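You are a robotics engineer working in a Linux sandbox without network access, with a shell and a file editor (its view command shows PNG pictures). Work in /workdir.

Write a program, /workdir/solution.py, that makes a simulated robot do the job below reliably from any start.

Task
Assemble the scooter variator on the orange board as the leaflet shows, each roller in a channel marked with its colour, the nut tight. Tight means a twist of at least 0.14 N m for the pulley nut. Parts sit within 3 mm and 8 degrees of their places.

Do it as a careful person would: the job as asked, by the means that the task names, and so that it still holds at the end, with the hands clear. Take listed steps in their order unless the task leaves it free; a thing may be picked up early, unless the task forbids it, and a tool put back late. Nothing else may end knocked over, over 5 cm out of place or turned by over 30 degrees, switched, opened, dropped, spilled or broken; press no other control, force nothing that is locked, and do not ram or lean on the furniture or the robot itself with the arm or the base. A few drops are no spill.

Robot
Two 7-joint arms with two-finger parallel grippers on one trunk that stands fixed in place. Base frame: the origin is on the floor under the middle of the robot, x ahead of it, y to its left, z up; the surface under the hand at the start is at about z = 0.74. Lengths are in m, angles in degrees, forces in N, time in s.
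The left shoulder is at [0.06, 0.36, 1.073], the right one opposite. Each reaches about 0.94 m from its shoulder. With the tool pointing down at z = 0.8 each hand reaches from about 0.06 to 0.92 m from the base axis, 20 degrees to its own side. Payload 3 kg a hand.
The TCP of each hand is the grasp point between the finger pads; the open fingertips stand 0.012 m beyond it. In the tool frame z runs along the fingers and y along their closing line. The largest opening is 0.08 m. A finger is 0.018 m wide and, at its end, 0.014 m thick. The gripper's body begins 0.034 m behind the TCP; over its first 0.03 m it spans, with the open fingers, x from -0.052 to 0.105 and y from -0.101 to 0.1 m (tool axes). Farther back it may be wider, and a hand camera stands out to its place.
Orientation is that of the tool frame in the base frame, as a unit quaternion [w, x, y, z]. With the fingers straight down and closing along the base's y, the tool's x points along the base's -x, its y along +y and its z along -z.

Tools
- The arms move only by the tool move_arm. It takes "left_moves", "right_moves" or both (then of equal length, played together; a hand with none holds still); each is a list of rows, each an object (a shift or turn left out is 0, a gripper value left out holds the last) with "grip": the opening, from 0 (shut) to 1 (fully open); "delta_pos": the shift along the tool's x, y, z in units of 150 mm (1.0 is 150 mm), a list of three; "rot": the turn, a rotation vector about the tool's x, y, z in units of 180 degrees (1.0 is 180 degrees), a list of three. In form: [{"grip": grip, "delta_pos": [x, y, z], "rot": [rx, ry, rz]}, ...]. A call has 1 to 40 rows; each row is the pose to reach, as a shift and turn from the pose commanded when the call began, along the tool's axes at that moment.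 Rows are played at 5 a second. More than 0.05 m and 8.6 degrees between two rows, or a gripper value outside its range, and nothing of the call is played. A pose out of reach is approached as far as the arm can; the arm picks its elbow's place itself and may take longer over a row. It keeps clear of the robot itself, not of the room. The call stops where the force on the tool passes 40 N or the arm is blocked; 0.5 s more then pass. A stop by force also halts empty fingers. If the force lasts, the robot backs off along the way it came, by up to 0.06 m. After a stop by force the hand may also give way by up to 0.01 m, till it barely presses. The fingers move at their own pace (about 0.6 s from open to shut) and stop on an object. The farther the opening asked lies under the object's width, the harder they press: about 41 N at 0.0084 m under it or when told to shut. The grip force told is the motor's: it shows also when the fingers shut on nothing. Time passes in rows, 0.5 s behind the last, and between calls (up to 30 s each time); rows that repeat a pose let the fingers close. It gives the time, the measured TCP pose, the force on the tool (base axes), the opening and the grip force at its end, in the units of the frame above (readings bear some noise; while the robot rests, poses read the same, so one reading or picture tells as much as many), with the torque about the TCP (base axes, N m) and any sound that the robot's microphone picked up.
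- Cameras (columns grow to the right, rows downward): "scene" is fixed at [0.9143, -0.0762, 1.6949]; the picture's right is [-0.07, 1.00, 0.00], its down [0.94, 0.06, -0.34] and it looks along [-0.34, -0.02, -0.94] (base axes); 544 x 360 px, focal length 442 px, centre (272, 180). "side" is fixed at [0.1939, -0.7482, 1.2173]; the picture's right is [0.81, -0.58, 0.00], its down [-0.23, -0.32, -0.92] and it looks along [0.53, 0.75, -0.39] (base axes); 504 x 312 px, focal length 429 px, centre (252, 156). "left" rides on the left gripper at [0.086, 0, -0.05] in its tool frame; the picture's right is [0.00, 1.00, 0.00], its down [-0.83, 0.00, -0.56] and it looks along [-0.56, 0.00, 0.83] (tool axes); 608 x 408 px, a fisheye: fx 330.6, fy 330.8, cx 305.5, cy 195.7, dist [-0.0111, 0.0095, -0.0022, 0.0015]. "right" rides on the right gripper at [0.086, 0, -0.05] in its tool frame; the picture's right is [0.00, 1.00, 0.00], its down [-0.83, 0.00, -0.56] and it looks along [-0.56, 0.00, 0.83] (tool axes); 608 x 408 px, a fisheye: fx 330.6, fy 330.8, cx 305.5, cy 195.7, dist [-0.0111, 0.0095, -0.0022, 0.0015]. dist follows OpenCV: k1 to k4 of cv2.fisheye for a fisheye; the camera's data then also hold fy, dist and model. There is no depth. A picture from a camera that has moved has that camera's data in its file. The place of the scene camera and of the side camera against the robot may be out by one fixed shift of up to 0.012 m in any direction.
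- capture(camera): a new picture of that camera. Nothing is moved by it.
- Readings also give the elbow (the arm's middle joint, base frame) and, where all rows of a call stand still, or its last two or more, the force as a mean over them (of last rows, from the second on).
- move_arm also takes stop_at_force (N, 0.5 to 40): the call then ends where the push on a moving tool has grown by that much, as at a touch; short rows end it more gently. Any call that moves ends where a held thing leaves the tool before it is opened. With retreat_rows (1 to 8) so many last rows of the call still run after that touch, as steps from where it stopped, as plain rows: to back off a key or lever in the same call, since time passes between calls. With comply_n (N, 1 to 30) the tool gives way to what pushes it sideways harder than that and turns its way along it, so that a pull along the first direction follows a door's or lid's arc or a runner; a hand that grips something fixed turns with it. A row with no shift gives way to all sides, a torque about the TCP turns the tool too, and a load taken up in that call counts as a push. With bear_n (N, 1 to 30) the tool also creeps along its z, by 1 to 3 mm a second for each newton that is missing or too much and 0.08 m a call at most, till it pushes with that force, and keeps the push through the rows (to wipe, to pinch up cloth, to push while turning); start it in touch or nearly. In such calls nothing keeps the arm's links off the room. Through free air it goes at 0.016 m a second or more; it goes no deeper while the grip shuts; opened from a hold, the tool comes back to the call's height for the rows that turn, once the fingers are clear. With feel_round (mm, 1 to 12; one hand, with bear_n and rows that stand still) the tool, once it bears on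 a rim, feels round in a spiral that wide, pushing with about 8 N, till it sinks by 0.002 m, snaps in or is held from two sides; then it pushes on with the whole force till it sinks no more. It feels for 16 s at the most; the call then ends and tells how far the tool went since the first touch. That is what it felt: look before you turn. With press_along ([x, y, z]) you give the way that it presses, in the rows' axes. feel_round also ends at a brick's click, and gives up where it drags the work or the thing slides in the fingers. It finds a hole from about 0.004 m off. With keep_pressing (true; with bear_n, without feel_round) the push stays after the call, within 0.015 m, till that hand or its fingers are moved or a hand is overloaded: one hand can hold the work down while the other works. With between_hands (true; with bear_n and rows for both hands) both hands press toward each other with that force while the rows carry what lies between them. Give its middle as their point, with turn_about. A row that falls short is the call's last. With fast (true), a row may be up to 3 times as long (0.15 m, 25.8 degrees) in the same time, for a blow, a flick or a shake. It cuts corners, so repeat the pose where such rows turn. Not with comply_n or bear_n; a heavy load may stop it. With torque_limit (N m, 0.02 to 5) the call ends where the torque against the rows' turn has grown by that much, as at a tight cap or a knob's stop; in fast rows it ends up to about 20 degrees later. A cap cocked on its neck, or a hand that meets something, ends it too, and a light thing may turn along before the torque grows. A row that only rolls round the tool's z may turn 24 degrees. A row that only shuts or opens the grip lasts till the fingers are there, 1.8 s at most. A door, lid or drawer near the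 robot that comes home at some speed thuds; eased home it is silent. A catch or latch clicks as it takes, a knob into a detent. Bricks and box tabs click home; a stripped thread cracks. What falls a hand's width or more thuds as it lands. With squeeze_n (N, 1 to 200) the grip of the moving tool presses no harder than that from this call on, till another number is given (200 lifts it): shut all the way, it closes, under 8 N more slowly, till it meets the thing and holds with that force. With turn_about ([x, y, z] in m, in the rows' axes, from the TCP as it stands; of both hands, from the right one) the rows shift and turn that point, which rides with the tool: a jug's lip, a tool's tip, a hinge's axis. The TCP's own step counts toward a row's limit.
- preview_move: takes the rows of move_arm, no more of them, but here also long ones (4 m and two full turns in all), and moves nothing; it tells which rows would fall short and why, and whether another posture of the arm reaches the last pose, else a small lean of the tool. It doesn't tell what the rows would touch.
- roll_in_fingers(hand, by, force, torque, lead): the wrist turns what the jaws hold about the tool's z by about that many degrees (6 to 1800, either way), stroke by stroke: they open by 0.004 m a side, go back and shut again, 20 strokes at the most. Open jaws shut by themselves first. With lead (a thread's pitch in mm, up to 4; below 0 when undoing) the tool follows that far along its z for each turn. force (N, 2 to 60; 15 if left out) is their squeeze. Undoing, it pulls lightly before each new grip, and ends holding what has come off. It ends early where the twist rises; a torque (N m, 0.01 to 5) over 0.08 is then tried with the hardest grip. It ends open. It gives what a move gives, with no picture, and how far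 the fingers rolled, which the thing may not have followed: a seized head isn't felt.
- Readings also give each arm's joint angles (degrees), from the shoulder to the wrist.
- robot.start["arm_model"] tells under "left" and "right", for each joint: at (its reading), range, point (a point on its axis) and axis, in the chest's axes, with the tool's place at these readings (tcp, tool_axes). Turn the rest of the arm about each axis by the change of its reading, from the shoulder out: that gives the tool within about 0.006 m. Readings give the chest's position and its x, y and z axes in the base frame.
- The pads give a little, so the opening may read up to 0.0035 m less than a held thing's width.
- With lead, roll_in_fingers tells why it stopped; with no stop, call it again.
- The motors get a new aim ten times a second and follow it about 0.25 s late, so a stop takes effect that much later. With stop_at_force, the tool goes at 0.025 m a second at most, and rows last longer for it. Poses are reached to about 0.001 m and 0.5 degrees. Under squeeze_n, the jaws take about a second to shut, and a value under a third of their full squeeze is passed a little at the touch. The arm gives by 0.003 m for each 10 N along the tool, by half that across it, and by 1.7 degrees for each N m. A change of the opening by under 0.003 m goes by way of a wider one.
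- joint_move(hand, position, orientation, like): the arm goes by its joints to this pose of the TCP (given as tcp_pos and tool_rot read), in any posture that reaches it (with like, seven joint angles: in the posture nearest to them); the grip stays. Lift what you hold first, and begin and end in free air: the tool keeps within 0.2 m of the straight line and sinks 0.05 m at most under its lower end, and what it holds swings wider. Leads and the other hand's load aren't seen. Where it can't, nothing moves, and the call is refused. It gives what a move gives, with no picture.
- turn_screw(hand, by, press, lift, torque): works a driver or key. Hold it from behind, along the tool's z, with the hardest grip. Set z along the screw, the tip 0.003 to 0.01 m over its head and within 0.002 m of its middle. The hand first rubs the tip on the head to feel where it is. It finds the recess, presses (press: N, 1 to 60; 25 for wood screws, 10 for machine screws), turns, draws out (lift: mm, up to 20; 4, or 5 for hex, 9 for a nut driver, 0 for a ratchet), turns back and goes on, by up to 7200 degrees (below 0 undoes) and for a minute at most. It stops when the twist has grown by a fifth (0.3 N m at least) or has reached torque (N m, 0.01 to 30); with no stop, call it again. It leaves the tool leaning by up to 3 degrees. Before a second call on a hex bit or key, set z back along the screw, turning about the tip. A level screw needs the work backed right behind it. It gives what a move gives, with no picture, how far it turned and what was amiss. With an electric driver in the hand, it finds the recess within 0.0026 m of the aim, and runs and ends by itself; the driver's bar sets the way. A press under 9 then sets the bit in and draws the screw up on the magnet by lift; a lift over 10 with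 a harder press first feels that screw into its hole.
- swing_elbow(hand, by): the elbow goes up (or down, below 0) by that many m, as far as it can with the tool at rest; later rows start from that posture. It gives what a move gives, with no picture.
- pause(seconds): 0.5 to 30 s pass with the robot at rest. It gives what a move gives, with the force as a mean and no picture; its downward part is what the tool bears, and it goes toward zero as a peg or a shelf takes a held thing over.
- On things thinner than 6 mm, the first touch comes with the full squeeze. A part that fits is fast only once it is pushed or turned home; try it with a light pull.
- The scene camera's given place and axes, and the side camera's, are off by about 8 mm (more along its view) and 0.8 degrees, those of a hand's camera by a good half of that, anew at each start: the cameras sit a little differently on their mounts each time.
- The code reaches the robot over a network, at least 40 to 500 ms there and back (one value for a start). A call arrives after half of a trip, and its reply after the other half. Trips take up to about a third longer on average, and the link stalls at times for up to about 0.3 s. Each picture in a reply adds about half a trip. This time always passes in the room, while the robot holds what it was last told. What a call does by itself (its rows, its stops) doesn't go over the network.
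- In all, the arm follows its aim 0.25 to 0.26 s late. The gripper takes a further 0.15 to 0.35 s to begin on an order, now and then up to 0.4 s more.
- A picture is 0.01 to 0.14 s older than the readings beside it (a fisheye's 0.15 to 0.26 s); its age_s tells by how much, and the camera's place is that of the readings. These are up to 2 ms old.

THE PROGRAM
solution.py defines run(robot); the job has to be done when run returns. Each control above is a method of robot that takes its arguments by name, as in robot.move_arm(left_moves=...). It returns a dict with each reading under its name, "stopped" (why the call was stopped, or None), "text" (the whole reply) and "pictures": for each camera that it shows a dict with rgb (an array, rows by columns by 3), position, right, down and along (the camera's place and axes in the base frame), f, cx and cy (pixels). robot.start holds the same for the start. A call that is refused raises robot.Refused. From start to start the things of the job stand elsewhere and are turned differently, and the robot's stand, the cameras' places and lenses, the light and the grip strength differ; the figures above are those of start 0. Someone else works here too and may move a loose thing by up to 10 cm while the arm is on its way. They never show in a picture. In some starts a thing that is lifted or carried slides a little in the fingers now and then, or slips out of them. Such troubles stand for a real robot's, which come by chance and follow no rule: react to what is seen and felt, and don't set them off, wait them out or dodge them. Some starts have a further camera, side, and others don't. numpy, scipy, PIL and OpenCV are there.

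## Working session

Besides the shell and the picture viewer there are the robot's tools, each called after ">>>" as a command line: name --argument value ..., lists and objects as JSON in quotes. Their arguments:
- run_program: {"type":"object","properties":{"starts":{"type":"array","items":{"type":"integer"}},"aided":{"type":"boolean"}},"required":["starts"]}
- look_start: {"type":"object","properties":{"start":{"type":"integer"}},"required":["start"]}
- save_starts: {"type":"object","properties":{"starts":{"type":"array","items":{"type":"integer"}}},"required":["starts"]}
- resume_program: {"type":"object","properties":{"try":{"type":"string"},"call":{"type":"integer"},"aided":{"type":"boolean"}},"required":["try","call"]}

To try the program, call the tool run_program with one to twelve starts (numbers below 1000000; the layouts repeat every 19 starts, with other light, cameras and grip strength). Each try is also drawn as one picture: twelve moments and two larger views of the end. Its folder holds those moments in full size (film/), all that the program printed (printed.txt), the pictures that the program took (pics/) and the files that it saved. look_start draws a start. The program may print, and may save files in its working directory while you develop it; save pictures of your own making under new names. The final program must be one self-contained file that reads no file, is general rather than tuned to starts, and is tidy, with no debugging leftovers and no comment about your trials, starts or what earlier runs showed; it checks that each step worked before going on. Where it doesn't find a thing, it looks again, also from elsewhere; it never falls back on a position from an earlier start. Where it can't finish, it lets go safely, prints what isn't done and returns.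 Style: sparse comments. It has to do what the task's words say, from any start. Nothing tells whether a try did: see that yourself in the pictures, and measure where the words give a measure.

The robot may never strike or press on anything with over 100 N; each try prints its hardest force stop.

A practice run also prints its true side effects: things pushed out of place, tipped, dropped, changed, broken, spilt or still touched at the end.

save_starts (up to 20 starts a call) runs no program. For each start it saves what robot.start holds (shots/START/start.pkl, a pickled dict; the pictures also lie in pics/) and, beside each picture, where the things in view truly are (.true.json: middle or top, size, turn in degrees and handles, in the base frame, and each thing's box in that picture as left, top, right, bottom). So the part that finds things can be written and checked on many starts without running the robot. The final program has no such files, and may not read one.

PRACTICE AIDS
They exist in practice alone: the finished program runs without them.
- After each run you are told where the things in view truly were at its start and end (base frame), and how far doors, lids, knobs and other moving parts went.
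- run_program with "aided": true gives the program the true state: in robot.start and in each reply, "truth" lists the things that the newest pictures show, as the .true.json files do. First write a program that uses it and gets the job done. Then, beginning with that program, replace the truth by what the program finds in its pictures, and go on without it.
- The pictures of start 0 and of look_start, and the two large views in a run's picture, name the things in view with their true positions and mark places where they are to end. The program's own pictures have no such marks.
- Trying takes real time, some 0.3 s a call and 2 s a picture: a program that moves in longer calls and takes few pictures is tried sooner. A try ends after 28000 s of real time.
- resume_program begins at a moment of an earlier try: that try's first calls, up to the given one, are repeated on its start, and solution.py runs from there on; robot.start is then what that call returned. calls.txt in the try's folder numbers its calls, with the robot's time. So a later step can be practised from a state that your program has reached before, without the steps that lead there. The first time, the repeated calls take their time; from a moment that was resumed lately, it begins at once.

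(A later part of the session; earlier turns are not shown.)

```bash
cd /workdir/dev; cat src/1_geometry.py src/3_room.py
```

```text
"""Assembles a scooter variator: rollers, sleeve, slide guides, ramp plate, washer and nut.

Every part is found in the hand cameras' pictures by fitting its edges, and is checked in the
fingers and again in its seat. Poses are 4 x 4 matrices in metres; shapes are drawn in millimetres.
"""
from collections import Counter
from contextlib import suppress
from functools import cached_property, lru_cache
from itertools import islice, product

import cv2
import numpy as np

MM = 0.001
X, Y, Z = EYE = np.eye(3)
TABLE = 0.74
BOARD_TOP = TABLE + 0.012


def unit(v):
    return v / np.maximum(np.linalg.norm(v, axis=-1, keepdims=True), 1e-12)


def rotation(vector):
    return cv2.Rodrigues(np.array(vector, float))[0]


def rotation_vector(R):
    return cv2.Rodrigues(np.array(R, float))[0].ravel()


def turn(axis, degrees):
    return rotation(np.asarray(axis) * np.radians(degrees))


def frame(R=EYE, p=(0, 0, 0)):
    T = np.eye(4)
    T[:3, :3], T[:3, 3] = R, p
    return T


def shifted(T, by):
    return frame(T[:3, :3], T[:3, 3] + by)


def inverse(T):
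    return frame(T[:3, :3].T, -T[:3, :3].T @ T[:3, 3])


def apply(T, points):
    return points @ T[:3, :3].T + T[:3, 3]


def distance(A, B):
    return np.linalg.norm(A[:3, 3] - B[:3, 3])


def dot(a, b):
    return (a * b).sum(-1)


def angle(a, b):
    return np.degrees(np.arccos(np.clip(dot(unit(a), unit(b)), -1, 1)))


def twist_between(A, B):
    """The angle of the rotation from one pose to the other."""
    return np.degrees(np.arccos(np.clip(((A[:3, :3] * B[:3, :3]).sum() - 1) / 2, -1, 1)))


def bearing(a, b, axis):
    """The angle from a to b about the axis."""
    return np.degrees(np.arctan2(dot(np.cross(a, b), axis), dot(a, b)))


def swing(a, b):
    """The smallest rotation that takes direction a to direction b."""
    return turn(unit(np.cross(a, b)), angle(a, b))


def grid(*axes):
    return np.stack(np.meshgrid(*axes, indexing="ij"), -1).reshape(-1, len(axes))


def span(low, high, step):
    return np.linspace(low, high, int(np.ceil((high - low) / step)) + 1)


# ---------------------------------------------------------------- shapes

class Tube:
    def __init__(self, inner, outer, bottom, top):
        self.inner, self.outer, self.bottom, self.top = inner * MM, outer * MM, bottom * MM, top * MM

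    def blocks(self, points, eye, grow):
        (x, y, z), (dx, dy, dz) = points.T, (eye - points).T + 1e-13
        a, b = (self.bottom - grow - z) / dz, (self.top + grow - z) / dz
        near, far = np.maximum(np.minimum(a, b), 0), np.minimum(np.maximum(a, b), 1)
        closest = np.minimum(np.maximum(-(x * dx + y * dy) / (dx * dx + dy * dy), near), far)
        least, first, last = (np.hypot(x + dx * t, y + dy * t) for t in (closest, near, far))
        return (near < far) & (least < self.outer + grow) & (np.maximum(first, last) > self.inner - grow)

    def cloud(self, step):
        rings = [(r, z) for r in span(self.inner, self.outer, step) for z in (self.bottom, self.top)]
        rings += [(self.outer, z) for z in span(self.bottom, self.top, step)]
        angles = [span(0, 2 * np.pi, step / max(r, step)) for r, _ in rings]
        return np.vstack([np.c_[r * np.cos(a), r * np.sin(a), np.full(len(a), z)]
                          for (r, z), a in zip(rings, angles)])


class Box:
    def __init__(self, xs, ys, zs, yaw=0):
        self.low, self.high = np.sort(np.array([xs, ys, zs], float), axis=1).T * MM
        self.R = turn(Z, yaw)

    def blocks(self, points, eye, grow):
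        p, d = self.R.T @ points.T, self.R.T @ (eye - points).T + 1e-13
        a, b = (self.low[:, None] - grow - p) / d, (self.high[:, None] + grow - p) / d
        return np.minimum(a, b).max(0, initial=0) < np.maximum(a, b).min(0, initial=1)

    def cloud(self, step):
        axes = [span(low, high, step) for low, high in zip(self.low, self.high)]
        faces = [grid(*[a[[0, -1]] if i == k else a for i, a in enumerate(axes)]) for k in range(3)]
        return np.vstack(faces) @ self.R.T


class Rider:
    """A shape that rides on another one and hides some of it."""

    def __init__(self, shape, pose):
        self.shape, self.pose = shape, pose

    def blocks(self, points, eye, grow):
        return self.shape.hides(self.pose, points, eye, grow)

    def cloud(self, step):
        return apply(self.pose, np.vstack([solid.cloud(step) for solid in self.shape.solids]))


def line(a, b, step=2.5):
    """Edge samples as rows of (point, tangent)."""
    a, b = np.array(a, float), np.array(b, float)
    n = max(2, round(np.linalg.norm(b - a) / step))
    s = (np.arange(n)[:, None] + 0.75) / (n + 0.5)
    return np.hstack([(a + (b - a) * s) * MM, np.tile(unit(b - a), (n, 1))])


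def circle(r, z, step=2.5):
    a = np.linspace(0, 2 * np.pi, round(2 * np.pi * r / step), endpoint=False)
    return np.c_[r * MM * np.cos(a), r * MM * np.sin(a), np.full(len(a), z * MM), -np.sin(a), np.cos(a), 0 * a]


def polygon(corners, z, step=2.5):
    return np.vstack([line((*a, z), (*b, z), step) for a, b in zip(corners, corners[1:] + corners[:1])])


def prism(corners, bottom, top):
    uprights = [line((*c, bottom), (*c, top)) for c in corners]
    return np.vstack([polygon(corners, bottom), polygon(corners, top)] + uprights)


def placed(edges, T):
    return np.hstack([apply(T, edges[:, :3]), edges[:, 3:] @ T[:3, :3].T])


def around(edges, yaws):
    return np.vstack([placed(np.vstack(edges), frame(turn(Z, yaw))) for yaw in yaws])


class Shape:
    """Solids for sight lines and clearance, sharp edges, and barrels (radius, bottom, top) for outlines."""

    def __init__(self, solids, edges=(np.zeros((0, 6)),), barrels=()):
        self.solids, self.edges, self.barrels = solids, np.vstack(edges), barrels

    @cached_property
    def cloud(self):
        return np.vstack([s.cloud(1.2 * MM) for s in self.solids]).astype(np.float32)

    @cached_property
    def sparse_cloud(self):
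        return np.vstack([s.cloud(4 * MM) for s in self.solids])

    @cached_property
    def radius(self):
        return np.linalg.norm(self.sparse_cloud, axis=1).max()

    @cached_property
    def spheres(self):
        """The middles and radii of spheres that hold the solids."""
        corners = np.array([(cloud.min(0), cloud.max(0)) for cloud in (s.cloud(4 * MM) for s in self.solids)])
        return corners.mean(1), np.linalg.norm(corners[:, 1] - corners[:, 0], axis=1) / 2 + MM

    def hides(self, pose, points, eye, grow):
        back = inverse(pose)
        points, eye = apply(back, points), apply(back, eye)
        middles, radii = self.spheres
        sight = unit(points[0] - eye)
        aside = [np.linalg.norm(rays - np.outer(rays @ sight, sight), axis=1) for rays in (points - eye, middles - eye)]
        hidden = np.zeros(len(points), bool)
        for k in np.nonzero(aside[1] < radii + aside[0].max())[0]:
            hidden |= self.solids[k].blocks(points, eye, grow)
        return hidden

    def outline(self, pose, eye):
        """The edges that the shape itself leaves in sight of the eye, in the base frame."""
        local = apply(inverse(pose), eye)
        edges = [self.edges]
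        for r, bottom, top in self.barrels:
            if np.hypot(*local[:2]) > 2 * r * MM:
                for side in (1, -1):
                    a = np.arctan2(local[1], local[0]) + side * np.arccos(r * MM / np.hypot(*local[:2]))
                    x, y = r * np.cos(a), r * np.sin(a)
                    edges.append(line((x, y, bottom), (x, y, top), max(2.5, (top - bottom) / 10)))
        edges = placed(np.vstack(edges), pose)
        return edges[~self.hides(pose, edges[:, :3], eye, -0.15 * MM)]


def ring(*radii, half):
    inner, outer = radii[0], radii[-1]
    edges = [circle(r, z) for r in radii for z in (-half, half)]
    return Shape([Tube(inner, outer, -half, half)], edges, [(outer, -half, half)])


THIRDS = (0, 120, 240)
SIXTHS = range(30, 390, 60)
MARK = frame(turn(Y, -37.6), (53 * MM, 0, 63.3 * MM))
SHAFT_TOP = 104 * MM
STAND = Shape([Box((-60, 60), (-67.5, 67.5), (0, 16))])


def pulley_shape():
    """The origin is under the middle of the stand, and x points to the rib that is square to it."""
    channel = [placed(circle(4.6, 0), MARK)]
    rib = [line((43, -7.2, 73), (43, 7.2, 73), 4), line((52, 0, 90), (64, 0, 90), 4)]
    for s in (1, -1):
        channel += [line((20, s * 10.2, 60), (48, s * 10.2, 60), 4), line((50, s * 10.2, 61), (61, s * 10.2, 69.3), 4)]
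        rib += [line((44, s * 7.2, 72), (64, s * 7.2, 72), 4)]
        rib += [line((r, s * 2.1, 73), (r, s * 2.1, 87), 4) for r in (51, 64)]
    edges = [circle(64.9, 70, 4), circle(61.9, 70, 4), circle(19, 62, 4), circle(13.3, 62, 4), circle(5.3, 104, 3),
             circle(64.9, 45, 8), around(channel, SIXTHS), around(rib, THIRDS),
             polygon([(60, 67.5), (-60, 67.5), (-60, -67.5), (60, -67.5)], 16, 8)]
    solids = STAND.solids + [Tube(0, 64.9, 45, 60), Tube(61.9, 64.9, 60, 70), Tube(13.3, 19, 60, 62),
                             Tube(0, 6.9, 60, 102.5), Tube(0, 5.3, 102.5, 104)]
    for yaw in THIRDS:
        solids += [Box((43, 64), (-7.2, 7.2), (60, 71.5), yaw), Box((43, 44), (-7.2, 7.2), (71.5, 74.3), yaw),
                   Box((51, 64), (-2.1, 2.1), (71.5, 89), yaw)]
    return Shape(solids, edges, [(6.9, 64, 100)])


def guide_shape():
    """The slot opens toward +x."""
    corners = [(-6.6, -7.2), (6.6, -7.2), (6.6, -2.7), (-0.9, -2.7), (-0.9, 2.7), (6.6, 2.7), (6.6, 7.2), (-6.6, 7.2)]
    solids = [Box((-6.6, -0.9), (-7.2, 7.2), (-7.5, 7.5))]
    solids += [Box((-6.6, 6.6), (s * 2.7, s * 7.2), (-7.5, 7.5)) for s in (1, -1)]
    return Shape(solids, [prism(corners, -7.5, 7.5)])


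def plate_shape():
    """The origin is in the middle of the underside, and x points to a notch."""
    rim = circle(58.5, 3, 4)
    notch = [line((43.9, -7.8, 3), (43.9, 7.8, 3), 2)] + [line((43.9, y, 3), (55.5, y, 3), 2) for y in (-7.8, 7.8)]
    edges = [rim[np.abs((bearing(X, rim[:, :3], Z) + 60) % 120 - 60) > 11], around(notch, THIRDS), circle(14.7, 13), circle(7.3, 13)]
    return Shape([Tube(7.3, 58.5, 0, 3), Tube(7.3, 14.7, 3, 13)], edges, [(14.7, 4, 12)])


def nut_shape():
    """x points to a corner."""
    corners = [(10.85 * np.cos(a), 10.85 * np.sin(a)) for a in np.arange(6) * np.pi / 3]
    return Shape([Tube(7.05, 9.5, -5.4, 5.4)] + [Box((7.05, 9.4), (-5.4, 5.4), (-5.4, 5.4), yaw) for yaw in SIXTHS],
                 [prism(corners, -5.4, 5.4), circle(7.05, 5.4), circle(7.05, -5.4)])


def board_shape():
    """The origin is in the middle of the top face, the long side runs along y; with its pegs, rails and cradles."""
    solids = [Box((-90, -80), (-130, -120), (0, 14)), Box((-89, -81), (-254, -246), (0, 5)),
              Box((-104, -66), (-194.5, -185.5), (0, 9))]
    solids += [Box((3, 87), (y - 3, y + 3), (0, 9)) for y in (-200, -150)]
    solids += [Box((x + s - 2.5, x + s + 2.5), (y - 11, y + 11), (0, 3)) for x, y in CRADLES for s in (-10, 10)]
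    return Shape(solids, [polygon(BOARD_CORNERS, 0, 8)])


BOARD_CORNERS = [(135, 290), (-135, 290), (-135, -290), (135, -290)]
CRADLES = list(product((-70, 0), (129, 187, 245)))
HOLDERS = np.array([(x, y, 3) for x, y in CRADLES + [(-85, -190)]]) * MM
PULLEY, GUIDE, PLATE, NUT, BOARD = pulley_shape(), guide_shape(), plate_shape(), nut_shape(), board_shape()
ROLLER, SLEEVE, WASHER = ring(3.7, 8.2, 11.5, half=9), ring(7.9, 12, half=22), ring(7.7, 14.4, half=1.5)


def fingers(gap):
    half = gap / MM / 2
    return Shape([box for s in (1, -1) for box in (
        Box((-9, 9), (s * half, s * (half + 14)), (-7, 12)),
        Box((-10, 10), (s * half, s * (half + 20)), (-18, -7)),
        Box((-10.5, 10.5), (s * (half + 4), s * (half + 27)), (-36, -18)))])


class Body:
    def __init__(self, shape, pose):
        self.shape, self.pose = shape, pose

    @property
    def place(self):
        return self.pose[:3, 3]


# ---------------------------------------------------------------- room

FLOOR_PLAN = Sheet((0.1, -0.8), (1.2, 0.8), 1 * MM)
HAND = [Box((-22, 22), (-101, 101), (-60, -34)), Box((-32, 32), (-103, 103), (-150, -60)),
        Box((-52, -32), (-19, 19), (-85, -45)), Box((32, 105), (-15, 15), (-100, -45)), Tube(0, 65, -280, -110)]
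HAND_CLOUD = np.vstack([solid.cloud(step * MM) for solid, step in zip(HAND, (8, 12, 8, 8, 16))])


@lru_cache(maxsize=None)
def finger_cloud(gap_mm):
    return np.vstack([solid.cloud(2.5 * MM) for solid in fingers(gap_mm * MM).solids])


def cells(points):
    index = np.round((points[..., :2] - FLOOR_PLAN.low) / FLOOR_PLAN.step).astype(np.int32)
    return np.clip(index[..., 0], 0, FLOOR_PLAN.shape[0] - 1), np.clip(index[..., 1], 0, FLOOR_PLAN.shape[1] - 1)


class Terrain:
    """The height of whatever stands on the table. With a floor, the hand also keeps over things not yet seen."""

    def __init__(self, ground, bodies, floor=0.0):
        self.heights, self.floor = ground.copy(), floor
        for body in bodies:
            points = apply(body.pose, body.shape.cloud)
            np.maximum.at(self.heights, cells(points), points[:, 2].astype(np.float32))
        self.widened = {}

    def under(self, points, margin):
        """The highest thing within margin (mm) of each point."""
        if margin not in self.widened:
            size = 2 * margin + 1
            outline = cv2.MORPH_ELLIPSE if 1 < margin < 6 else cv2.MORPH_RECT
            self.widened[margin] = cv2.dilate(self.heights, cv2.getStructuringElement(outline, (size, size)))
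        return self.widened[margin][cells(points)]

    def room(self, points, margin):
        return (points[:, 2] - self.under(points, margin)).min()

    def clearance(self, tool, gap, margin, load=None):
        """How far the hand, with what it holds, could sink before it met something."""
        tips, body = apply(tool, finger_cloud(round(gap / MM))), apply(tool, HAND_CLOUD)
        rooms = [self.room(tips, margin), self.room(body, margin + 5) - 4 * MM, tips[:, 2].min() - self.floor]
        if load is not None:
            rooms.append(self.room(apply(tool @ load.pose, load.shape.sparse_cloud), margin + 1))
        return min(rooms)

    def shades(self, place, eye):
        """Whether something stands between the place and the eye."""
        ray = place + unit(eye - place) * np.arange(0.015, np.linalg.norm(eye - place), 0.002)[:, None]
        return self.room(ray, 3) < 0


def stereo_points(left, right):
    """The points that two views from side by side show."""
    across = unit(right.eye - left.eye)
    down = unit(np.cross(left.camera[:3, 2], across))
    focal, widest = 220, 112
    v, u = np.mgrid[-180:200, -330 - widest:330]
    rays = np.dstack([u / focal, v / focal, np.ones(u.shape)]) @ np.array([across, down, np.cross(across, down)])
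    images, masks = [], []
    for view in (left, right):
        uv = view.pixels(rays @ view.camera[:3, :3])
        images.append(view.sample(uv, cv2.GaussianBlur(view.rgb, (0, 0), 0.8)))
        masks.append(cv2.erode(view.sample(uv, view.mask()), np.ones((9, 9))) > 250)
    matcher = cv2.StereoSGBM_create(16, widest - 16, 5, P1=600, P2=4800, disp12MaxDiff=1, uniquenessRatio=12,
                                    speckleWindowSize=300, speckleRange=1, mode=cv2.STEREO_SGBM_MODE_HH)
    disparity = matcher.compute(*images) / 16
    match = np.clip(np.arange(u.shape[1]) - disparity.astype(int), 0, u.shape[1] - 1)
    good = (disparity > 17) & masks[0] & np.take_along_axis(masks[1], match, 1)
    return left.eye + rays[good] * (np.linalg.norm(right.eye - left.eye) * focal / disparity[good, None])


def background(pairs, pulley):
    """The heights of the bulky things on the table, the pulley left out."""
    coarse = 8
    heights = np.full(-(-np.array(FLOOR_PLAN.shape) // coarse), TABLE, np.float32)
    for pair in pairs:
        points = stereo_points(*pair)
        points = points[(points[:, 2] > TABLE + 0.032) & (points[:, 2] < 1.04)]
        points = points[(np.linalg.norm(points[:, :2] - pulley[:2, 3], axis=1) > 0.085) | (points[:, 2] > pulley[2, 3] + 0.12)]
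        rows, columns = (index // coarse for index in cells(points))
        top, count = np.zeros_like(heights), np.zeros_like(heights)
        np.maximum.at(top, (rows, columns), points[:, 2])
        np.add.at(count, (rows, columns), 1)
        heights = np.maximum(heights, cv2.medianBlur(top * (count > 2), 3))
    _, labels, blobs, _ = cv2.connectedComponentsWithStats((heights > TABLE).astype(np.uint8))
    heights[blobs[labels, cv2.CC_STAT_AREA] < 50] = TABLE
    heights = cv2.morphologyEx(heights, cv2.MORPH_CLOSE, np.ones((5, 5)))
    return np.kron(heights, np.ones((coarse, coarse), np.float32))[:FLOOR_PLAN.shape[0], :FLOOR_PLAN.shape[1]]
```

```bash
cd /workdir/dev; cat src/2_vision.py
```

```text
# ---------------------------------------------------------------- pictures

NOMINAL_MOUNT = frame(np.array([[0, -0.8269, -0.5624], [1, 0, 0], [0, -0.5624, 0.8269]]), (0.086, 0, -0.05))
BINS = 8
LOOSE = np.array([0.01, 0.01, 0.01, 0.3, 0.3, 0.3])


class View:
    """A hand camera's picture. Its mount is shared with the arm, so a later calibration holds for it too."""

    def __init__(self, picture, tool, gap, mount):
        self.rgb = np.ascontiguousarray(picture["rgb"][..., :3])
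        self.focal = np.array([picture["f"], picture.get("fy", picture["f"])])
        self.centre = np.array([picture["cx"], picture["cy"]])
        self.dist = picture.get("dist")
        self.size = np.array(self.rgb.shape[1::-1])
        self.tool, self.mount = tool, mount
        self.fingers = Body(fingers(gap), tool)

    @property
    def camera(self):
        return self.tool @ self.mount

    @property
    def eye(self):
        return self.camera[:3, 3]

    def pixels(self, local):
        r = np.hypot(local[..., 0], local[..., 1]) + 1e-12
        theta = np.arctan2(r, local[..., 2])
        if self.dist is None:
            bent = np.tan(np.minimum(theta, 1.5))
        else:
            bent = theta * np.polyval([*self.dist[::-1], 1], np.minimum(theta * theta, 2))
        return local[..., :2] * (bent / r)[..., None] * self.focal + self.centre

    def project(self, points):
        return self.pixels(apply(inverse(self.camera), points))

    def sees(self, points, others=(), border=4):
        uv = self.project(points)
        seen = ((uv > border) & (uv < self.size - 1 - border)).all(1)
        if seen.any():
            eye = self.eye
            seen &= ~self.fingers.shape.hides(self.tool, points, eye, 0.6 * MM)
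            middle = points.mean(0)
            extent = np.linalg.norm(points - middle, axis=1).max()
            aside = np.cross(np.reshape([body.place for body in others], (-1, 3)) - eye, unit(middle - eye))
            for body, apart in zip(others, np.linalg.norm(aside, axis=1)):
                if apart < body.shape.radius + extent:
                    seen &= ~body.shape.hides(body.pose, points, eye, -0.3 * MM)
        return seen

    def sample(self, uv, image=None):
        uv = np.asarray(uv, np.float32)
        return cv2.remap(self.rgb if image is None else image, uv[..., 0], uv[..., 1], cv2.INTER_LINEAR,
                         borderMode=cv2.BORDER_REPLICATE)

    def colours(self, points):
        return self.sample(self.project(points)[None])[0].astype(float)

    def mask(self, bodies=()):
        """The pixels that show neither the fingers nor those bodies."""
        mask = np.full(self.rgb.shape[:2], 255, np.uint8)
        for body in [self.fingers, *bodies]:
            for solid in body.shape.solids:
                points = (solid.cloud(0.02)[:, None] + grid(*[(-2 * MM, 2 * MM)] * 3)).reshape(-1, 3)
                uv = np.clip(self.project(apply(body.pose, points)), -2000, 2000)
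                cv2.fillConvexPoly(mask, cv2.convexHull(uv.astype(np.int32)), 0)
        mask[[0, -1]] = mask[:, [0, -1]] = 0
        return mask

    @cached_property
    def responses(self):
        """For each of BINS directions, how clearly an edge with that normal passes near each pixel."""
        image = cv2.GaussianBlur(self.rgb.astype(np.float32), (0, 0), 0.7)
        level = cv2.blur(image.max(2), (5, 5))[..., None] + 25
        gx, gy = (cv2.Sobel(image, cv2.CV_32F, *d, scale=1 / 8) / level for d in ((1, 0), (0, 1)))
        xx, xy, yy = (gx * gx).sum(2), (gx * gy).sum(2), (gy * gy).sum(2)
        strength = np.sqrt(xx + yy) + 1e-6
        crest = np.clip(3 * strength / cv2.dilate(strength, np.ones((3, 3))) - 1.7, 0, 1)
        weight = crest / (strength + 0.04) / strength
        maps = []
        for a in np.arange(BINS) * 2 * np.pi / BINS:
            agreement = np.maximum((xx - yy) * np.cos(a) + 2 * xy * np.sin(a) - 0.4 * strength ** 2, 0) / 0.6
            response = cv2.dilate((255 * agreement * weight).astype(np.uint8), np.ones((3, 3)))
            maps.append(cv2.GaussianBlur(response, (0, 0), 0.8))
        return np.array(maps)

    def normals(self, edges):
        uv = self.project(edges[:, :3])
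        along = unit(self.project(edges[:, :3] + edges[:, 3:] * 1e-4) - uv)
        return uv, np.c_[-along[:, 1], along[:, 0]]

    def edge_offsets(self, uv, normal, width):
        """How far along each normal the picture has an edge, in pixels, and how clear it is (0 to 1)."""
        steps = np.arange(-width - 1.5, width + 1.51, 0.5)
        path = uv[:, None] + steps[:, None] * normal[:, None]
        along = np.c_[normal[:, 1], -normal[:, 0]][:, None]
        image = self.rgb.astype(np.float32)
        left, middle, right = (self.sample(path + k * along, image) for k in (-1, 0, 1))
        profile = (left + middle + right) / 3
        level = (profile[:, 3:] + profile[:, :-3]).max(2) / 2 + 25
        slope = np.linalg.norm(profile[:, 3:] - profile[:, :-3], axis=2) / 1.5
        sideways = np.linalg.norm((right - left)[:, 2:-1] + (right - left)[:, 1:-2], axis=2) / 4
        clear = np.maximum(slope - sideways, 0) / level
        clear = (clear ** 2 / (clear ** 2 + 0.03 ** 2))[:, 1:-1]
        steps = (steps[3:] + steps[:-3])[1:-1] / 2
        before, here, after = slope[:, :-2], slope[:, 1:-1], slope[:, 2:]
        merit = (here >= before) * (here >= after) * clear * np.exp(-0.5 * (steps / width) ** 2)
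        best = np.arange(len(uv)), merit.argmax(1)
        bend = np.minimum(before[best] - 2 * here[best] + after[best], -1e-6)
        offset = steps[best[1]] + np.clip(0.25 * (before[best] - after[best]) / bend, -0.25, 0.25)
        return offset, clear[best] * (merit[best] > 0)


class Fit:
    """A pose, the share of its visible edges that the pictures show, and how many edge samples were visible."""

    def __init__(self, pose, quality=0.0, count=0):
        self.pose, self.quality, self.count = pose, quality, count

    @property
    def evidence(self):
        return (self.quality - 0.3) * self.count


def visible_edges(shape, pose, view, others):
    edges = shape.outline(pose, view.eye)
    edges = edges[np.abs((unit(edges[:, :3] - view.eye) * edges[:, 3:]).sum(1)) < 0.95]
    return edges[view.sees(edges[:, :3], others)] if len(edges) else edges


def refine(shape, start, views, others=(), widths=(4, 2.5, 1.5, 1.5), spread=LOOSE, axes=EYE):
    """Moves the shape onto the pictures' edges; spread says how far it may stray from start, along the axes."""
    x, pose, fit = np.zeros(6), start, Fit(start)
    for width in widths:
        slopes, offsets, weights = [], [], []
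        for view in views:
            edges = visible_edges(shape, pose, view, others)
            if len(edges) < 4:
                continue
            uv, normal = view.normals(edges)
            offset, weight = view.edge_offsets(uv, normal, width)
            pull = np.stack([((view.project(edges[:, :3] + 1e-4 * a) - uv) * normal).sum(1) for a in axes.T], 1) / 1e-4
            slopes.append(np.hstack([pull, np.cross((edges[:, :3] - pose[:3, 3]) @ axes, pull)]))
            offsets.append(offset)
            weights.append(weight)
        if not slopes:
            return Fit(pose)
        J, offset, weight = np.vstack(slopes), np.concatenate(offsets), np.concatenate(weights)
        step = np.zeros(6)
        for scale in (width, width / 2, width / 3, width / 3):
            w = weight / (1 + ((offset - J @ step) / scale) ** 2) ** 2
            step = np.linalg.solve((J.T * w) @ J + np.diag(spread ** -2), (J.T * w) @ offset - x / spread ** 2)
        x += step
        pose = frame(rotation(axes @ step[3:]) @ pose[:3, :3], start[:3, 3] + axes @ x[:3])
        fit = Fit(pose, np.mean(weight * np.exp(-0.5 * ((offset - J @ step) / 0.8) ** 2)), len(offset))
    return fit


def scan(shape, poses, shifts, views, others=(), keep=3, thin=1):
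    """Tries each pose at each shift and returns the few that meet the most edges."""
    poses = list(poses)
    scores = np.zeros((len(poses), len(shifts)), np.float32)
    for view in views:
        place = poses[0][:3, 3]
        moves = np.round(view.project(place + shifts) - view.project(place)).astype(np.int32)
        moves = moves[:, 1] * view.size[0] + moves[:, 0]
        outlines = [shape.outline(pose, view.eye)[::thin] for pose in poses]
        owner = np.repeat(np.arange(len(poses)), [len(o) for o in outlines])
        edges = np.vstack(outlines)
        seen = view.sees(edges[:, :3], others)
        if not seen.any():
            continue
        uv, normal = view.normals(edges[seen])
        bins = np.round(np.arctan2(normal[:, 1], normal[:, 0]) / np.pi * BINS).astype(np.int32) % BINS
        uv = np.round(uv).astype(np.int32)
        index = (bins * view.size[1] + uv[:, 1]) * view.size[0] + uv[:, 0]
        for k in range(len(poses)):
            mine = index[owner[seen] == k]
            scores[k] += view.responses.take(mine[:, None] + moves, mode="clip").sum(0) / 255 - 0.25 * len(mine)
    order = np.argsort(-scores.max(1))[:keep]
    return [shifted(poses[k], shifts[scores[k].argmax()]) for k in order]


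def best_fit(shape, poses, views, others=(), **options):
    return max((refine(shape, pose, views, others, **options) for pose in poses), key=lambda fit: fit.evidence)


class Sheet:
    """A level grid over the table, to lay pictures out on."""

    def __init__(self, low, high, step):
        self.low, self.step = np.array(low, float), step
        self.xs, self.ys = (np.arange(a, b, step) for a, b in zip(low, high))
        self.shape = len(self.xs), len(self.ys)

    def pixels(self, view, z, others=()):
        uv = view.project(grid(self.xs, self.ys, [z])).reshape(*self.shape, 2)
        return uv, (view.sample(uv, view.mask(others)) > 250).astype(np.float32)

    def peaks(self, values, apart, count):
        size = 2 * round(apart / self.step) + 1
        rows, columns = np.nonzero((values == cv2.dilate(values, np.ones((size, size)))) & (values > 0))
        order = np.argsort(-values[rows, columns])[:count]
        return [(np.array([self.xs[i], self.ys[j]]), values[i, j]) for i, j in zip(rows[order], columns[order])]


WORKSPACE = np.array([(0.28, -0.6), (0.98, 0.6)])


def find_discs(views, radius, z, count, area=WORKSPACE):
    """The likeliest middles of level circles of that radius at that height."""
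    sheet = Sheet(*area, 2 * MM)
    n = round(radius / sheet.step) + 5
    u, v = np.mgrid[-n:n + 1, -n:n + 1].astype(np.float32)
    band = np.exp(-0.5 * ((np.hypot(u, v) - radius / sheet.step) / 1.5) ** 2)
    phase = 2 * np.arctan2(v, u)
    total = np.zeros(sheet.shape, np.float32)
    for view in views:
        uv, seen = sheet.pixels(view, z)
        image = view.sample(uv, cv2.GaussianBlur(view.rgb, (0, 0), 0.8)).astype(np.float32)
        level = cv2.blur(image.max(2), (5, 5))[..., None] + 25
        gu, gv = (cv2.Sobel(image, cv2.CV_32F, *d, scale=1 / 8) / level for d in ((0, 1), (1, 0)))
        weight = cv2.erode(seen, np.ones((3, 3))) / ((gu * gu + gv * gv).sum(2) + 0.05 ** 2)
        total += cv2.filter2D((gu * gu - gv * gv).sum(2) * weight, -1, band * np.cos(phase))
        total += cv2.filter2D(2 * (gu * gv).sum(2) * weight, -1, band * np.sin(phase))
    return [np.append(xy, z) for xy, _ in sheet.peaks(total, 0.02, count)]


def nearby(place, reach):
    return np.array([place[:2] - reach, place[:2] + reach])


def clearest(views, place, count, others=()):
    """The views that show a place best."""
    probes = place + np.vstack([EYE, -EYE[:2]]) * 8 * MM
    views = [v for v in views if v.sees(probes, others, border=10).mean() > 0.7]
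    return sorted(views, key=lambda v: np.linalg.norm(v.eye - place))[:count]


def level_shifts(reach, step, heights=(0,)):
    return grid(span(-reach, reach, step), span(-reach, reach, step), heights)


def climb(shape, fit, views, others=(), enough=0.62, tries=25):
    """Shakes a poor fit loose from the wrong edges."""
    dice = np.random.default_rng(0)
    for _ in range(tries):
        if fit.quality > enough:
            break
        jolt = frame(rotation(dice.normal(0, 0.06, 3)), dice.normal(0, 0.02 * shape.radius, 3))
        middle = frame(p=shape.edges[:, :3].mean(0))
        start = fit.pose @ middle @ jolt @ inverse(middle)
        start = shifted(start, unit(views[0].eye - start[:3, 3]) * dice.normal(0, 0.05 * shape.radius))
        trial = refine(shape, start, views, others, widths=(6, 4, 3, 2, 1.5))
        if trial.evidence > fit.evidence:
            fit = max(trial, refine(shape, trial.pose, views, others), key=lambda f: f.evidence)
    return fit


def find_pulley(views, area=WORKSPACE, shape=PULLEY, others=()):
    best = Fit(np.eye(4))
    for rim in find_discs(views, 63.5 * MM, BOARD_TOP + 68 * MM, 3, area):
        near = clearest(views, rim, 2, others) or views[-2:]
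        poses = [frame(turn(Z, yaw), rim - 68 * MM * Z) for yaw in range(0, 120, 5)]
        starts = scan(shape, poses, level_shifts(8 * MM, 2 * MM, (-6 * MM, 2 * MM)), near, others, keep=3, thin=2)
        fit = best_fit(shape, starts, near, others, widths=(8, 6, 4, 3, 2, 1.5), spread=LOOSE * 2)
        for tries in (12, 20):
            sixths = [fit.pose @ frame(turn(Z, yaw)) for yaw in range(0, 360, 60)]
            fit = climb(shape, best_fit(shape, sixths, near, others, widths=(2, 1.5)), near, others, tries=tries)
        if fit.count > 100 and fit.quality > best.quality:
            best = fit
        if best.quality > 0.5:
            break
    return best


def calibrate(mount, views, poses):
    """Corrects the camera's mount so that the pulley, as fitted in each view alone, stands in one place.

    Also returns the pulley's pose, the largest error that remains (pixels), and how far a pixel's error moves the pulley.
    """
    marks = np.vstack([circle(60, 66, 60)[:, :3], [[0, 0, 0.1], [0, 0, 0.05]]])
    seen = [view.project(apply(pose, marks)) for view, pose in zip(views, poses)]
    pose = poses[-1]

    def nudged(T, x):
        return T @ frame(rotation(x[3:]), x[:3])

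    def errors(x):
        points = apply(nudged(pose, x[6:]), marks)
        cameras = [view.tool @ nudged(mount, x[:6]) for view in views]
        return np.concatenate([(v.pixels(apply(inverse(c), points)) - uv).ravel() for v, c, uv in zip(views, cameras, seen)])

    x = np.zeros(12)
    for _ in range(6):
        e = errors(x)
        J = np.stack([(errors(x + 1e-5 * d) - e) / 1e-5 for d in np.eye(12)], 1)
        covariance = np.linalg.inv(J.T @ J + 100 * np.diag([1] * 6 + [0] * 6))
        x -= covariance @ J.T @ e
    return nudged(mount, x[:6]), nudged(pose, x[6:]), np.abs(errors(x)).max(), np.sqrt(np.trace(covariance[6:9, 6:9]))
```

```bash
cd /workdir/dev; cat src/4_arm.py src/5_parts.py
```

```text
# ---------------------------------------------------------------- arms

DOWN = np.diag([-1.0, 1.0, -1.0])
OPEN = 0.08
UPPER_ARM, FOREARM, LONGEST_STRETCH = 0.3266, 0.3928, 0.708
WIDEST_TWIST = 140
TIGHT = 0.21


class Trouble(Exception):
    """A step didn't go as planned and may be tried again; place is where things need another look."""

    def __init__(self, message, place=None):
        super().__init__(message)
        self.place = place


class Stuck(Exception):
    """The job can't go on."""


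def attitude(yaw, tilt=0):
    """The fingers point down; a positive tilt raises the camera's side of the hand."""
    return turn(Z, yaw) @ DOWN @ turn(Y, tilt)


def lean(poses):
    return angle(poses[..., :3, 2], -Z)


def from_quaternion(q):
    w, v = q[0], np.array(q[1:], float)
    return rotation(unit(v) * 2 * np.arctan2(np.linalg.norm(v), w))


def between(a, b, share):
    spin = rotation_vector(b[:3, :3] @ a[:3, :3].T)
    return frame(rotation(spin * share) @ a[:3, :3], a[:3, 3] + (b - a)[:3, 3] * share)


def steps_between(a, b, length):
    """Poses from a to b, one for each row; the rows are short where they sink toward the things on the table."""
    sinking = min(a[2, 3], TABLE + 0.17) - b[2, 3]
    if sinking > MM and a[2, 3] > TABLE + 0.19:
        middle = between(a, b, 1 - sinking / (a - b)[2, 3])
        return steps_between(a, middle, length) + steps_between(middle, b, length)
    n = max(1, int(np.ceil(max(distance(a, b) / length, twist_between(a, b) / 8, sinking / 0.008) - 1e-3)))
    return [between(a, b, s) for s in np.arange(1, n + 1) / n]


class Arm:
    def __init__(self, robot, side):
        self.robot, self.side = robot, side
        self.sign = 1 if side == "left" else -1
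        self.reading = robot.start
        first_joint = np.array(robot.start["arm_model"][side]["point"][0])
        self.shoulder = robot.start["chest position"] + first_joint @ np.array(robot.start["chest axes"])
        self.rest = frame(DOWN, (0.44, self.sign * 0.48, 1.07))
        self.mount = NOMINAL_MOUNT.copy()
        self.calibrated = False
        self.aim = self.pose
        self.load = None
        self.jammed = False
        self.failures = []

    @property
    def pose(self):
        return frame(from_quaternion(self.reading[self.side + "_tool_rot"]), self.reading[self.side + "_tcp_pos"])

    @property
    def gap(self):
        return self.reading[self.side + "_finger_gap"]

    @property
    def cramped(self):
        """Whether the elbow has wandered far from its place over the arm."""
        return abs(self.reading[self.side + "_joint angles"][2]) > 35

    def straighten(self):
        try:
            self.reading = self.robot.joint_move(hand=self.side, position=self.rest[:3, 3].tolist(),
                                                 orientation=[0, 0, 1, 0], like=[-17, -25, 0, 145, 0, 60, 0])
        except self.robot.Refused:
            self.reading = self.robot.swing_elbow(hand=self.side, by=0.3)
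        self.aim = self.pose

    def heading(self, places):
        return np.degrees(np.arctan2(places[..., 1] - self.shoulder[1], places[..., 0] - self.shoulder[0]))

    def twist(self, poses):
        """How far the wrist is turned from the middle of its range."""
        yaw = np.degrees(np.arctan2(-poses[..., 1, 0] - poses[..., 0, 1], poses[..., 1, 1] - poses[..., 0, 0]))
        return (yaw - self.heading(poses[..., :3, 3]) + 45 * self.sign + 180) % 360 - 180

    def twisted(self, place, twist, axis=-Z):
        return frame(swing(-Z, axis) @ attitude(self.heading(place) + twist - 45 * self.sign), place)

    def wrist(self, poses):
        """With the elbow over the arm: how far the wrist is from the shoulder, and its three joints' angles."""
        x, z = poses[..., :3, 0], poses[..., :3, 2]
        offset = poses[..., :3, 3] - 0.207 * z - self.shoulder
        hinge = unit(np.cross(Z, offset))
        for _ in range(3):
            centre = offset - 0.088 * unit(np.cross(z, hinge))
            stretch = np.linalg.norm(centre, axis=-1, keepdims=True)
            dip = np.arccos(np.clip((stretch ** 2 + FOREARM ** 2 - UPPER_ARM ** 2) / (2 * stretch * FOREARM), -1, 1)) + 0.21
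            side = unit(np.cross(Z, centre))
            forearm = (np.cos(dip) * centre + np.sin(dip) * np.cross(side, centre)) / stretch
            hinge = unit(np.cross(forearm, z))
            hinge *= np.sign(dot(hinge, side))[..., None]
        return (stretch[..., 0], bearing(side, hinge, forearm), bearing(forearm, z, hinge),
                (bearing(np.cross(hinge, z), x, -z) + 45 * self.sign + 180) % 360 - 180)

    def strain(self, poses):
        """A cost for each pose that grows toward the arm's limits, and is infinite beyond them."""
        stretch, roll, bend, twist = self.wrist(poses)
        roll, twist = np.abs(roll), np.maximum(np.abs(twist), np.abs(self.twist(poses)) - 15)
        cost = (lean(poses) / 25) ** 2 + np.maximum(stretch - 0.67, 0) / 0.02 + np.maximum(twist - 110, 0) / 30
        cost += np.maximum(15 - bend, 0) / 15 + np.maximum(roll - 35, 0) / 20
        for failed in self.failures:
            cost += 8 * np.exp(-(((poses - failed)[..., :3, :] / (0.5, 0.5, 0.5, 0.07)) ** 2).sum((-1, -2)))
        beyond = (stretch > LONGEST_STRETCH) | (stretch < 0.25) | (twist > WIDEST_TWIST) | (bend < -18) | (roll > 70)
        return np.where(beyond, np.inf, cost)

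    def sweep(self, start, end):
        """Poses from start to end, turning the way that the wrist can go."""
        twists = self.twist(np.array([start, end]))
        n = int(max(distance(start, end) / 0.03, abs(twists[1] - twists[0]) / 7, angle(start[:3, 2], end[:3, 2]) / 7)) + 1
        blends = [start + (end - start) * s for s in np.arange(n + 1) / n]
        return [self.twisted(T[:3, 3], twist, T[:3, 2]) for T, twist in zip(blends, np.linspace(*twists, n + 1))]

    def rows(self, poses):
        local = [inverse(self.aim) @ pose for pose in poses]
        return [{"delta_pos": (T[:3, 3] / 0.15).tolist(), "rot": (rotation_vector(T[:3, :3]) / np.pi).tolist()}
                for T in local]

    def call(self, control, **arguments):
        try:
            self.reading = getattr(self.robot, control)(**arguments)
        except self.robot.Refused as refusal:
            raise Trouble(f"the {self.side} arm refused a move: {refusal}")
        if self.load and self.gap < 4 * MM:
            name, self.load, self.aim = self.load.kind.name, None, self.pose
            raise Trouble(f"the {name} slipped out of the fingers", self.aim[:3, 3])
        return self.reading["stopped"]

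    def follow(self, poses, step=0.045, gap=None, settle=0, **options):
        """Goes through the poses, and returns why it was stopped, if it was."""
        path = [p for a, b in zip([self.aim] + poses, poses) for p in steps_between(a, b, step)]
        path += path[-1:] * settle
        while path:
            count = next((k for k, p in enumerate(path[:40]) if twist_between(p, self.aim) > 160), 40)
            batch, path = path[:count], path[count:]
            rows = self.rows(batch)
            if gap is not None:
                rows = [dict(row, grip=float(np.clip(gap / OPEN, 0, 1))) for row in rows]
            stopped = self.call("move_arm", **{self.side + "_moves": rows}, **options)
            here, there = self.pose, batch[-1]
            self.aim = frame((there if twist_between(here, there) < 0.8 else here)[:3, :3],
                             (here if stopped or distance(here, there) > 2.5 * MM else there)[:3, 3])
            if stopped or not options and (distance(here, there) > 0.01 or twist_between(here, there) > 3):
                return stopped or "out of reach"
        return None

    def go(self, poses, **options):
        stopped = self.follow(poses, **options)
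        if stopped:
            self.failures.append(poses[-1])
            raise Trouble(f"the {self.side} arm was stopped: {stopped}", None if stopped == "out of reach" else self.aim[:3, 3])

    def slide(self, by, **options):
        return self.follow([shifted(self.aim, by)], **options)

    def align(self, target, within):
        """Creeps onto the target, till the error along each of its axes is within so many mm."""
        for gain in (1, 0.7, 0.6, 0.6, 0.5, 0.5, 0.5, 0.5):
            here = self.pose
            shift = (target - here)[:3, 3]
            spin = rotation_vector(target[:3, :3] @ here[:3, :3].T)
            if (np.abs(shift @ target[:3, :3]) < np.array(within) * MM).all() and np.linalg.norm(spin) < 0.006:
                return
            self.go([frame(rotation(spin * gain) @ self.aim[:3, :3], self.aim[:3, 3] + shift * gain)], stop_at_force=8)
        if distance(self.pose, target) > 2.5 * MM or twist_between(self.pose, target) > 1.5:
            self.failures.append(target)
            raise Trouble(f"the {self.side} arm doesn't get to its place")

    def grip(self, gap):
        self.follow([self.aim], gap=gap, settle=2)

    def roll(self, degrees, lead):
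        """Turns the nut between the fingers; returns how far they rolled and whether it got tight."""
        stopped = self.call("roll_in_fingers", hand=self.side, by=degrees, lead=float(lead), force=20, torque=TIGHT)
        self.aim = self.pose
        return self.reading.get("fingers rolled", 0), "torque asked" in str(stopped)

    def look(self):
        self.call("pause", seconds=0.5)
        picture = self.robot.capture(camera=self.side)["pictures"][self.side]
        return View(picture, self.pose, self.gap, self.mount)


# ---------------------------------------------------------------- parts

FINGERTIP = 12 * MM
ALL_ROUND = range(0, 360, 15)
FLIP = turn(X, 180)


class Hold:
    """A family of grips: the lines along which the fingers close, the points that they close on,
    and how far (mm) the fingertips may reach past those points, best first."""

    def __init__(self, lines, width, depths, seats=True, points=((0, 0, 0),), sideways=(0,), cost=0.0):
        self.lines, self.width, self.depths, self.seats = lines, width * MM, depths, seats
        self.points, self.sideways, self.cost = np.array(points) * MM, sideways, cost

    def grips(self, shape):
        for closing in self.lines:
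            toward = -Z if abs(closing[2]) < 0.5 else unit(np.cross(closing, Y))
            base = np.c_[np.cross(closing, toward), closing, toward]
            for tilt, point, (rank, depth), side in product(range(0, 360, 10), self.points, enumerate(self.depths), self.sideways):
                R = base @ turn(Y, tilt)
                tool = frame(R, point - R @ (side * MM, 0, FINGERTIP - depth * MM))
                x, y, z = apply(inverse(tool), shape.sparse_cloud).T
                width = 2 * np.abs(y[(np.abs(x) < 10 * MM) & (z < FINGERTIP + MM)]).max()
                if width < self.width + 7 * MM and z.min() > -28 * MM:
                    yield tool, width, self.cost + 0.3 * rank + abs(side) / 5, self.seats


def across(yaws):
    return [turn(Z, yaw) @ X for yaw in yaws]


class Kind:
    """A sort of part. It rests on one of its faces, given by their normals; a round part also on its side."""

    def __init__(self, name, shape, yaws, holds, faces, wanted, drop, flips=True, steepest=35, within=(0.5, 0.5, 1.2),
                 tint="plain"):
        self.name, self.shape, self.holds, self.drop, self.steepest = name, shape, holds, drop * MM, steepest
        self.faces, self.wanted, self.within = np.array(faces), np.array(wanted), within
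        self.tint = tint
        self.round = yaws is ALL_ROUND
        turns = [turn(Z, yaw) for yaw in (range(0, 360, 5) if self.round else yaws)]
        self.symmetries = np.array([frame(R @ F) for R in turns for F in ([EYE, FLIP] if flips else [EYE])])

    @cached_property
    def grips(self):
        """Tool poses in the part's frame, with the width held, a cost, and whether the grip serves to seat it."""
        return [np.array(column) for column in zip(*(grip for hold in self.holds for grip in hold.grips(self.shape)))]

    def like(self, pose, model):
        """The same pose, described as nearly like the model as the part's symmetry allows."""
        options = pose @ self.symmetries
        return options[np.einsum("nij,ij->n", options[:, :3, :3], model[:3, :3]).argmax()]

    def tidy(self, pose):
        """Describes a round part that lies on its side with its x level."""
        axis = pose[:3, 2]
        if not self.round or abs(axis[2]) > 0.9:
            return pose
        x = unit(np.cross(Z, axis))
        return frame(np.c_[x, np.cross(axis, x), axis], pose[:3, 3])


ENDS = [Z, -Z]
RIM = across(range(0, 360, 5))
ROLLER_HOLDS = [Hold(ENDS, 18, (-6,)), Hold(ENDS, 18, (3, -2, -6), seats=False, sideways=(0, -7, 7)),
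                Hold(across(ALL_ROUND), 23, (5, 7, 3.5), seats=False, sideways=(0, -5, 5))]
YELLOW_ROLLER, BLUE_ROLLER = (Kind(f"{colour} roller", ROLLER, ALL_ROUND, ROLLER_HOLDS, ENDS + RIM, RIM,
                                   drop=9.6, within=(1, 0.3, 1.2), tint=colour)
                              for colour in ("yellow", "blue"))
DRIVE_SLEEVE = Kind("drive sleeve", SLEEVE, ALL_ROUND,
                    [Hold(across(ALL_ROUND), 24, (5, 8), points=[(0, 0, 16), (0, 0, -16)]),
                     Hold(across(ALL_ROUND), 24, (5, 8), seats=False), Hold(ENDS, 44, (5, 8, 3), seats=False)],
                    ENDS + RIM, ENDS + RIM, drop=48, steepest=65)
SLIDE_GUIDE = Kind("slide guide", GUIDE, [0],
                   [Hold([Y, -Y], 14.4, (4.5, 3, 1.5), sideways=(0, -4, 4, -7, 7)),
                    Hold([X, -X] + ENDS, 14.4, (4.5, 3, 1.5), seats=False, sideways=(0, -4, 4, -7, 7)),
                    Hold(across([a + b for a in range(0, 360, 90) for b in (-30, -15, 15, 30)]), 14.4, (4.5, 2.5),
                         seats=False, sideways=(0, -4, 4), cost=2)],
                   ENDS + across(range(0, 360, 90)), ENDS, drop=3, steepest=25, within=(0.8, 0.3, 1.2))
RAMP_PLATE = Kind("ramp plate", PLATE, THIRDS, [Hold(across(ALL_ROUND), 29.4, (3.5, 2, 0.5), points=[(0, 0, 8)])],
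                  [-Z], [-Z], drop=5, flips=False, tint=None)
THICK_WASHER = Kind("washer", WASHER, ALL_ROUND, [Hold(across(ALL_ROUND), 28.8, (4, 2.5, 0.7))], ENDS, ENDS, drop=9)
PULLEY_NUT = Kind("nut", NUT, range(0, 360, 60),
                  [Hold(across(SIXTHS), 19, (3.5, 2)), Hold(ENDS, 10.8, (4, 2), seats=False),
                   Hold(across(SIXTHS), 19, (3.5, 2), seats=False, sideways=(-4, 4))],
                  ENDS + across(SIXTHS), ENDS, drop=4, steepest=2.5)
KINDS = RAMP_PLATE, YELLOW_ROLLER, BLUE_ROLLER, SLIDE_GUIDE, DRIVE_SLEEVE, THICK_WASHER, PULLEY_NUT


class Part(Body):
    def __init__(self, kind, pose):
        super().__init__(kind.shape, pose)
        self.kind = kind


class Seat:
    """Where a part belongs, in the pulley's frame."""

    def __init__(self, kind, pose):
        self.kind, self.pose, self.filled = kind, pose, False


def on_pulley(yaw, radius, height, R=EYE):
    return frame(turn(Z, yaw)) @ frame(R, (radius * MM, 0, height * MM))


def make_seats(channels):
    """The seats, grouped in the order of the leaflet's steps. The yellow channels are listed first."""
    lying = turn(X, 90)
    rollers = [[Seat(kind, on_pulley(yaw, 31.3, 61.5, lying)) for yaw in yaws]
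               for kind, yaws in ((YELLOW_ROLLER, channels[:3]), (BLUE_ROLLER, channels[3:]))]
    return rollers + [[Seat(DRIVE_SLEEVE, on_pulley(0, 0, 51))],
                      [Seat(SLIDE_GUIDE, on_pulley(yaw, 51.6, 79)) for yaw in THIRDS],
                      [Seat(RAMP_PLATE, on_pulley(0, 0, 73.3))],
                      [Seat(THICK_WASHER, on_pulley(0, 0, 87.8))],
                      [Seat(PULLEY_NUT, on_pulley(0, 0, 94.7))]]
```

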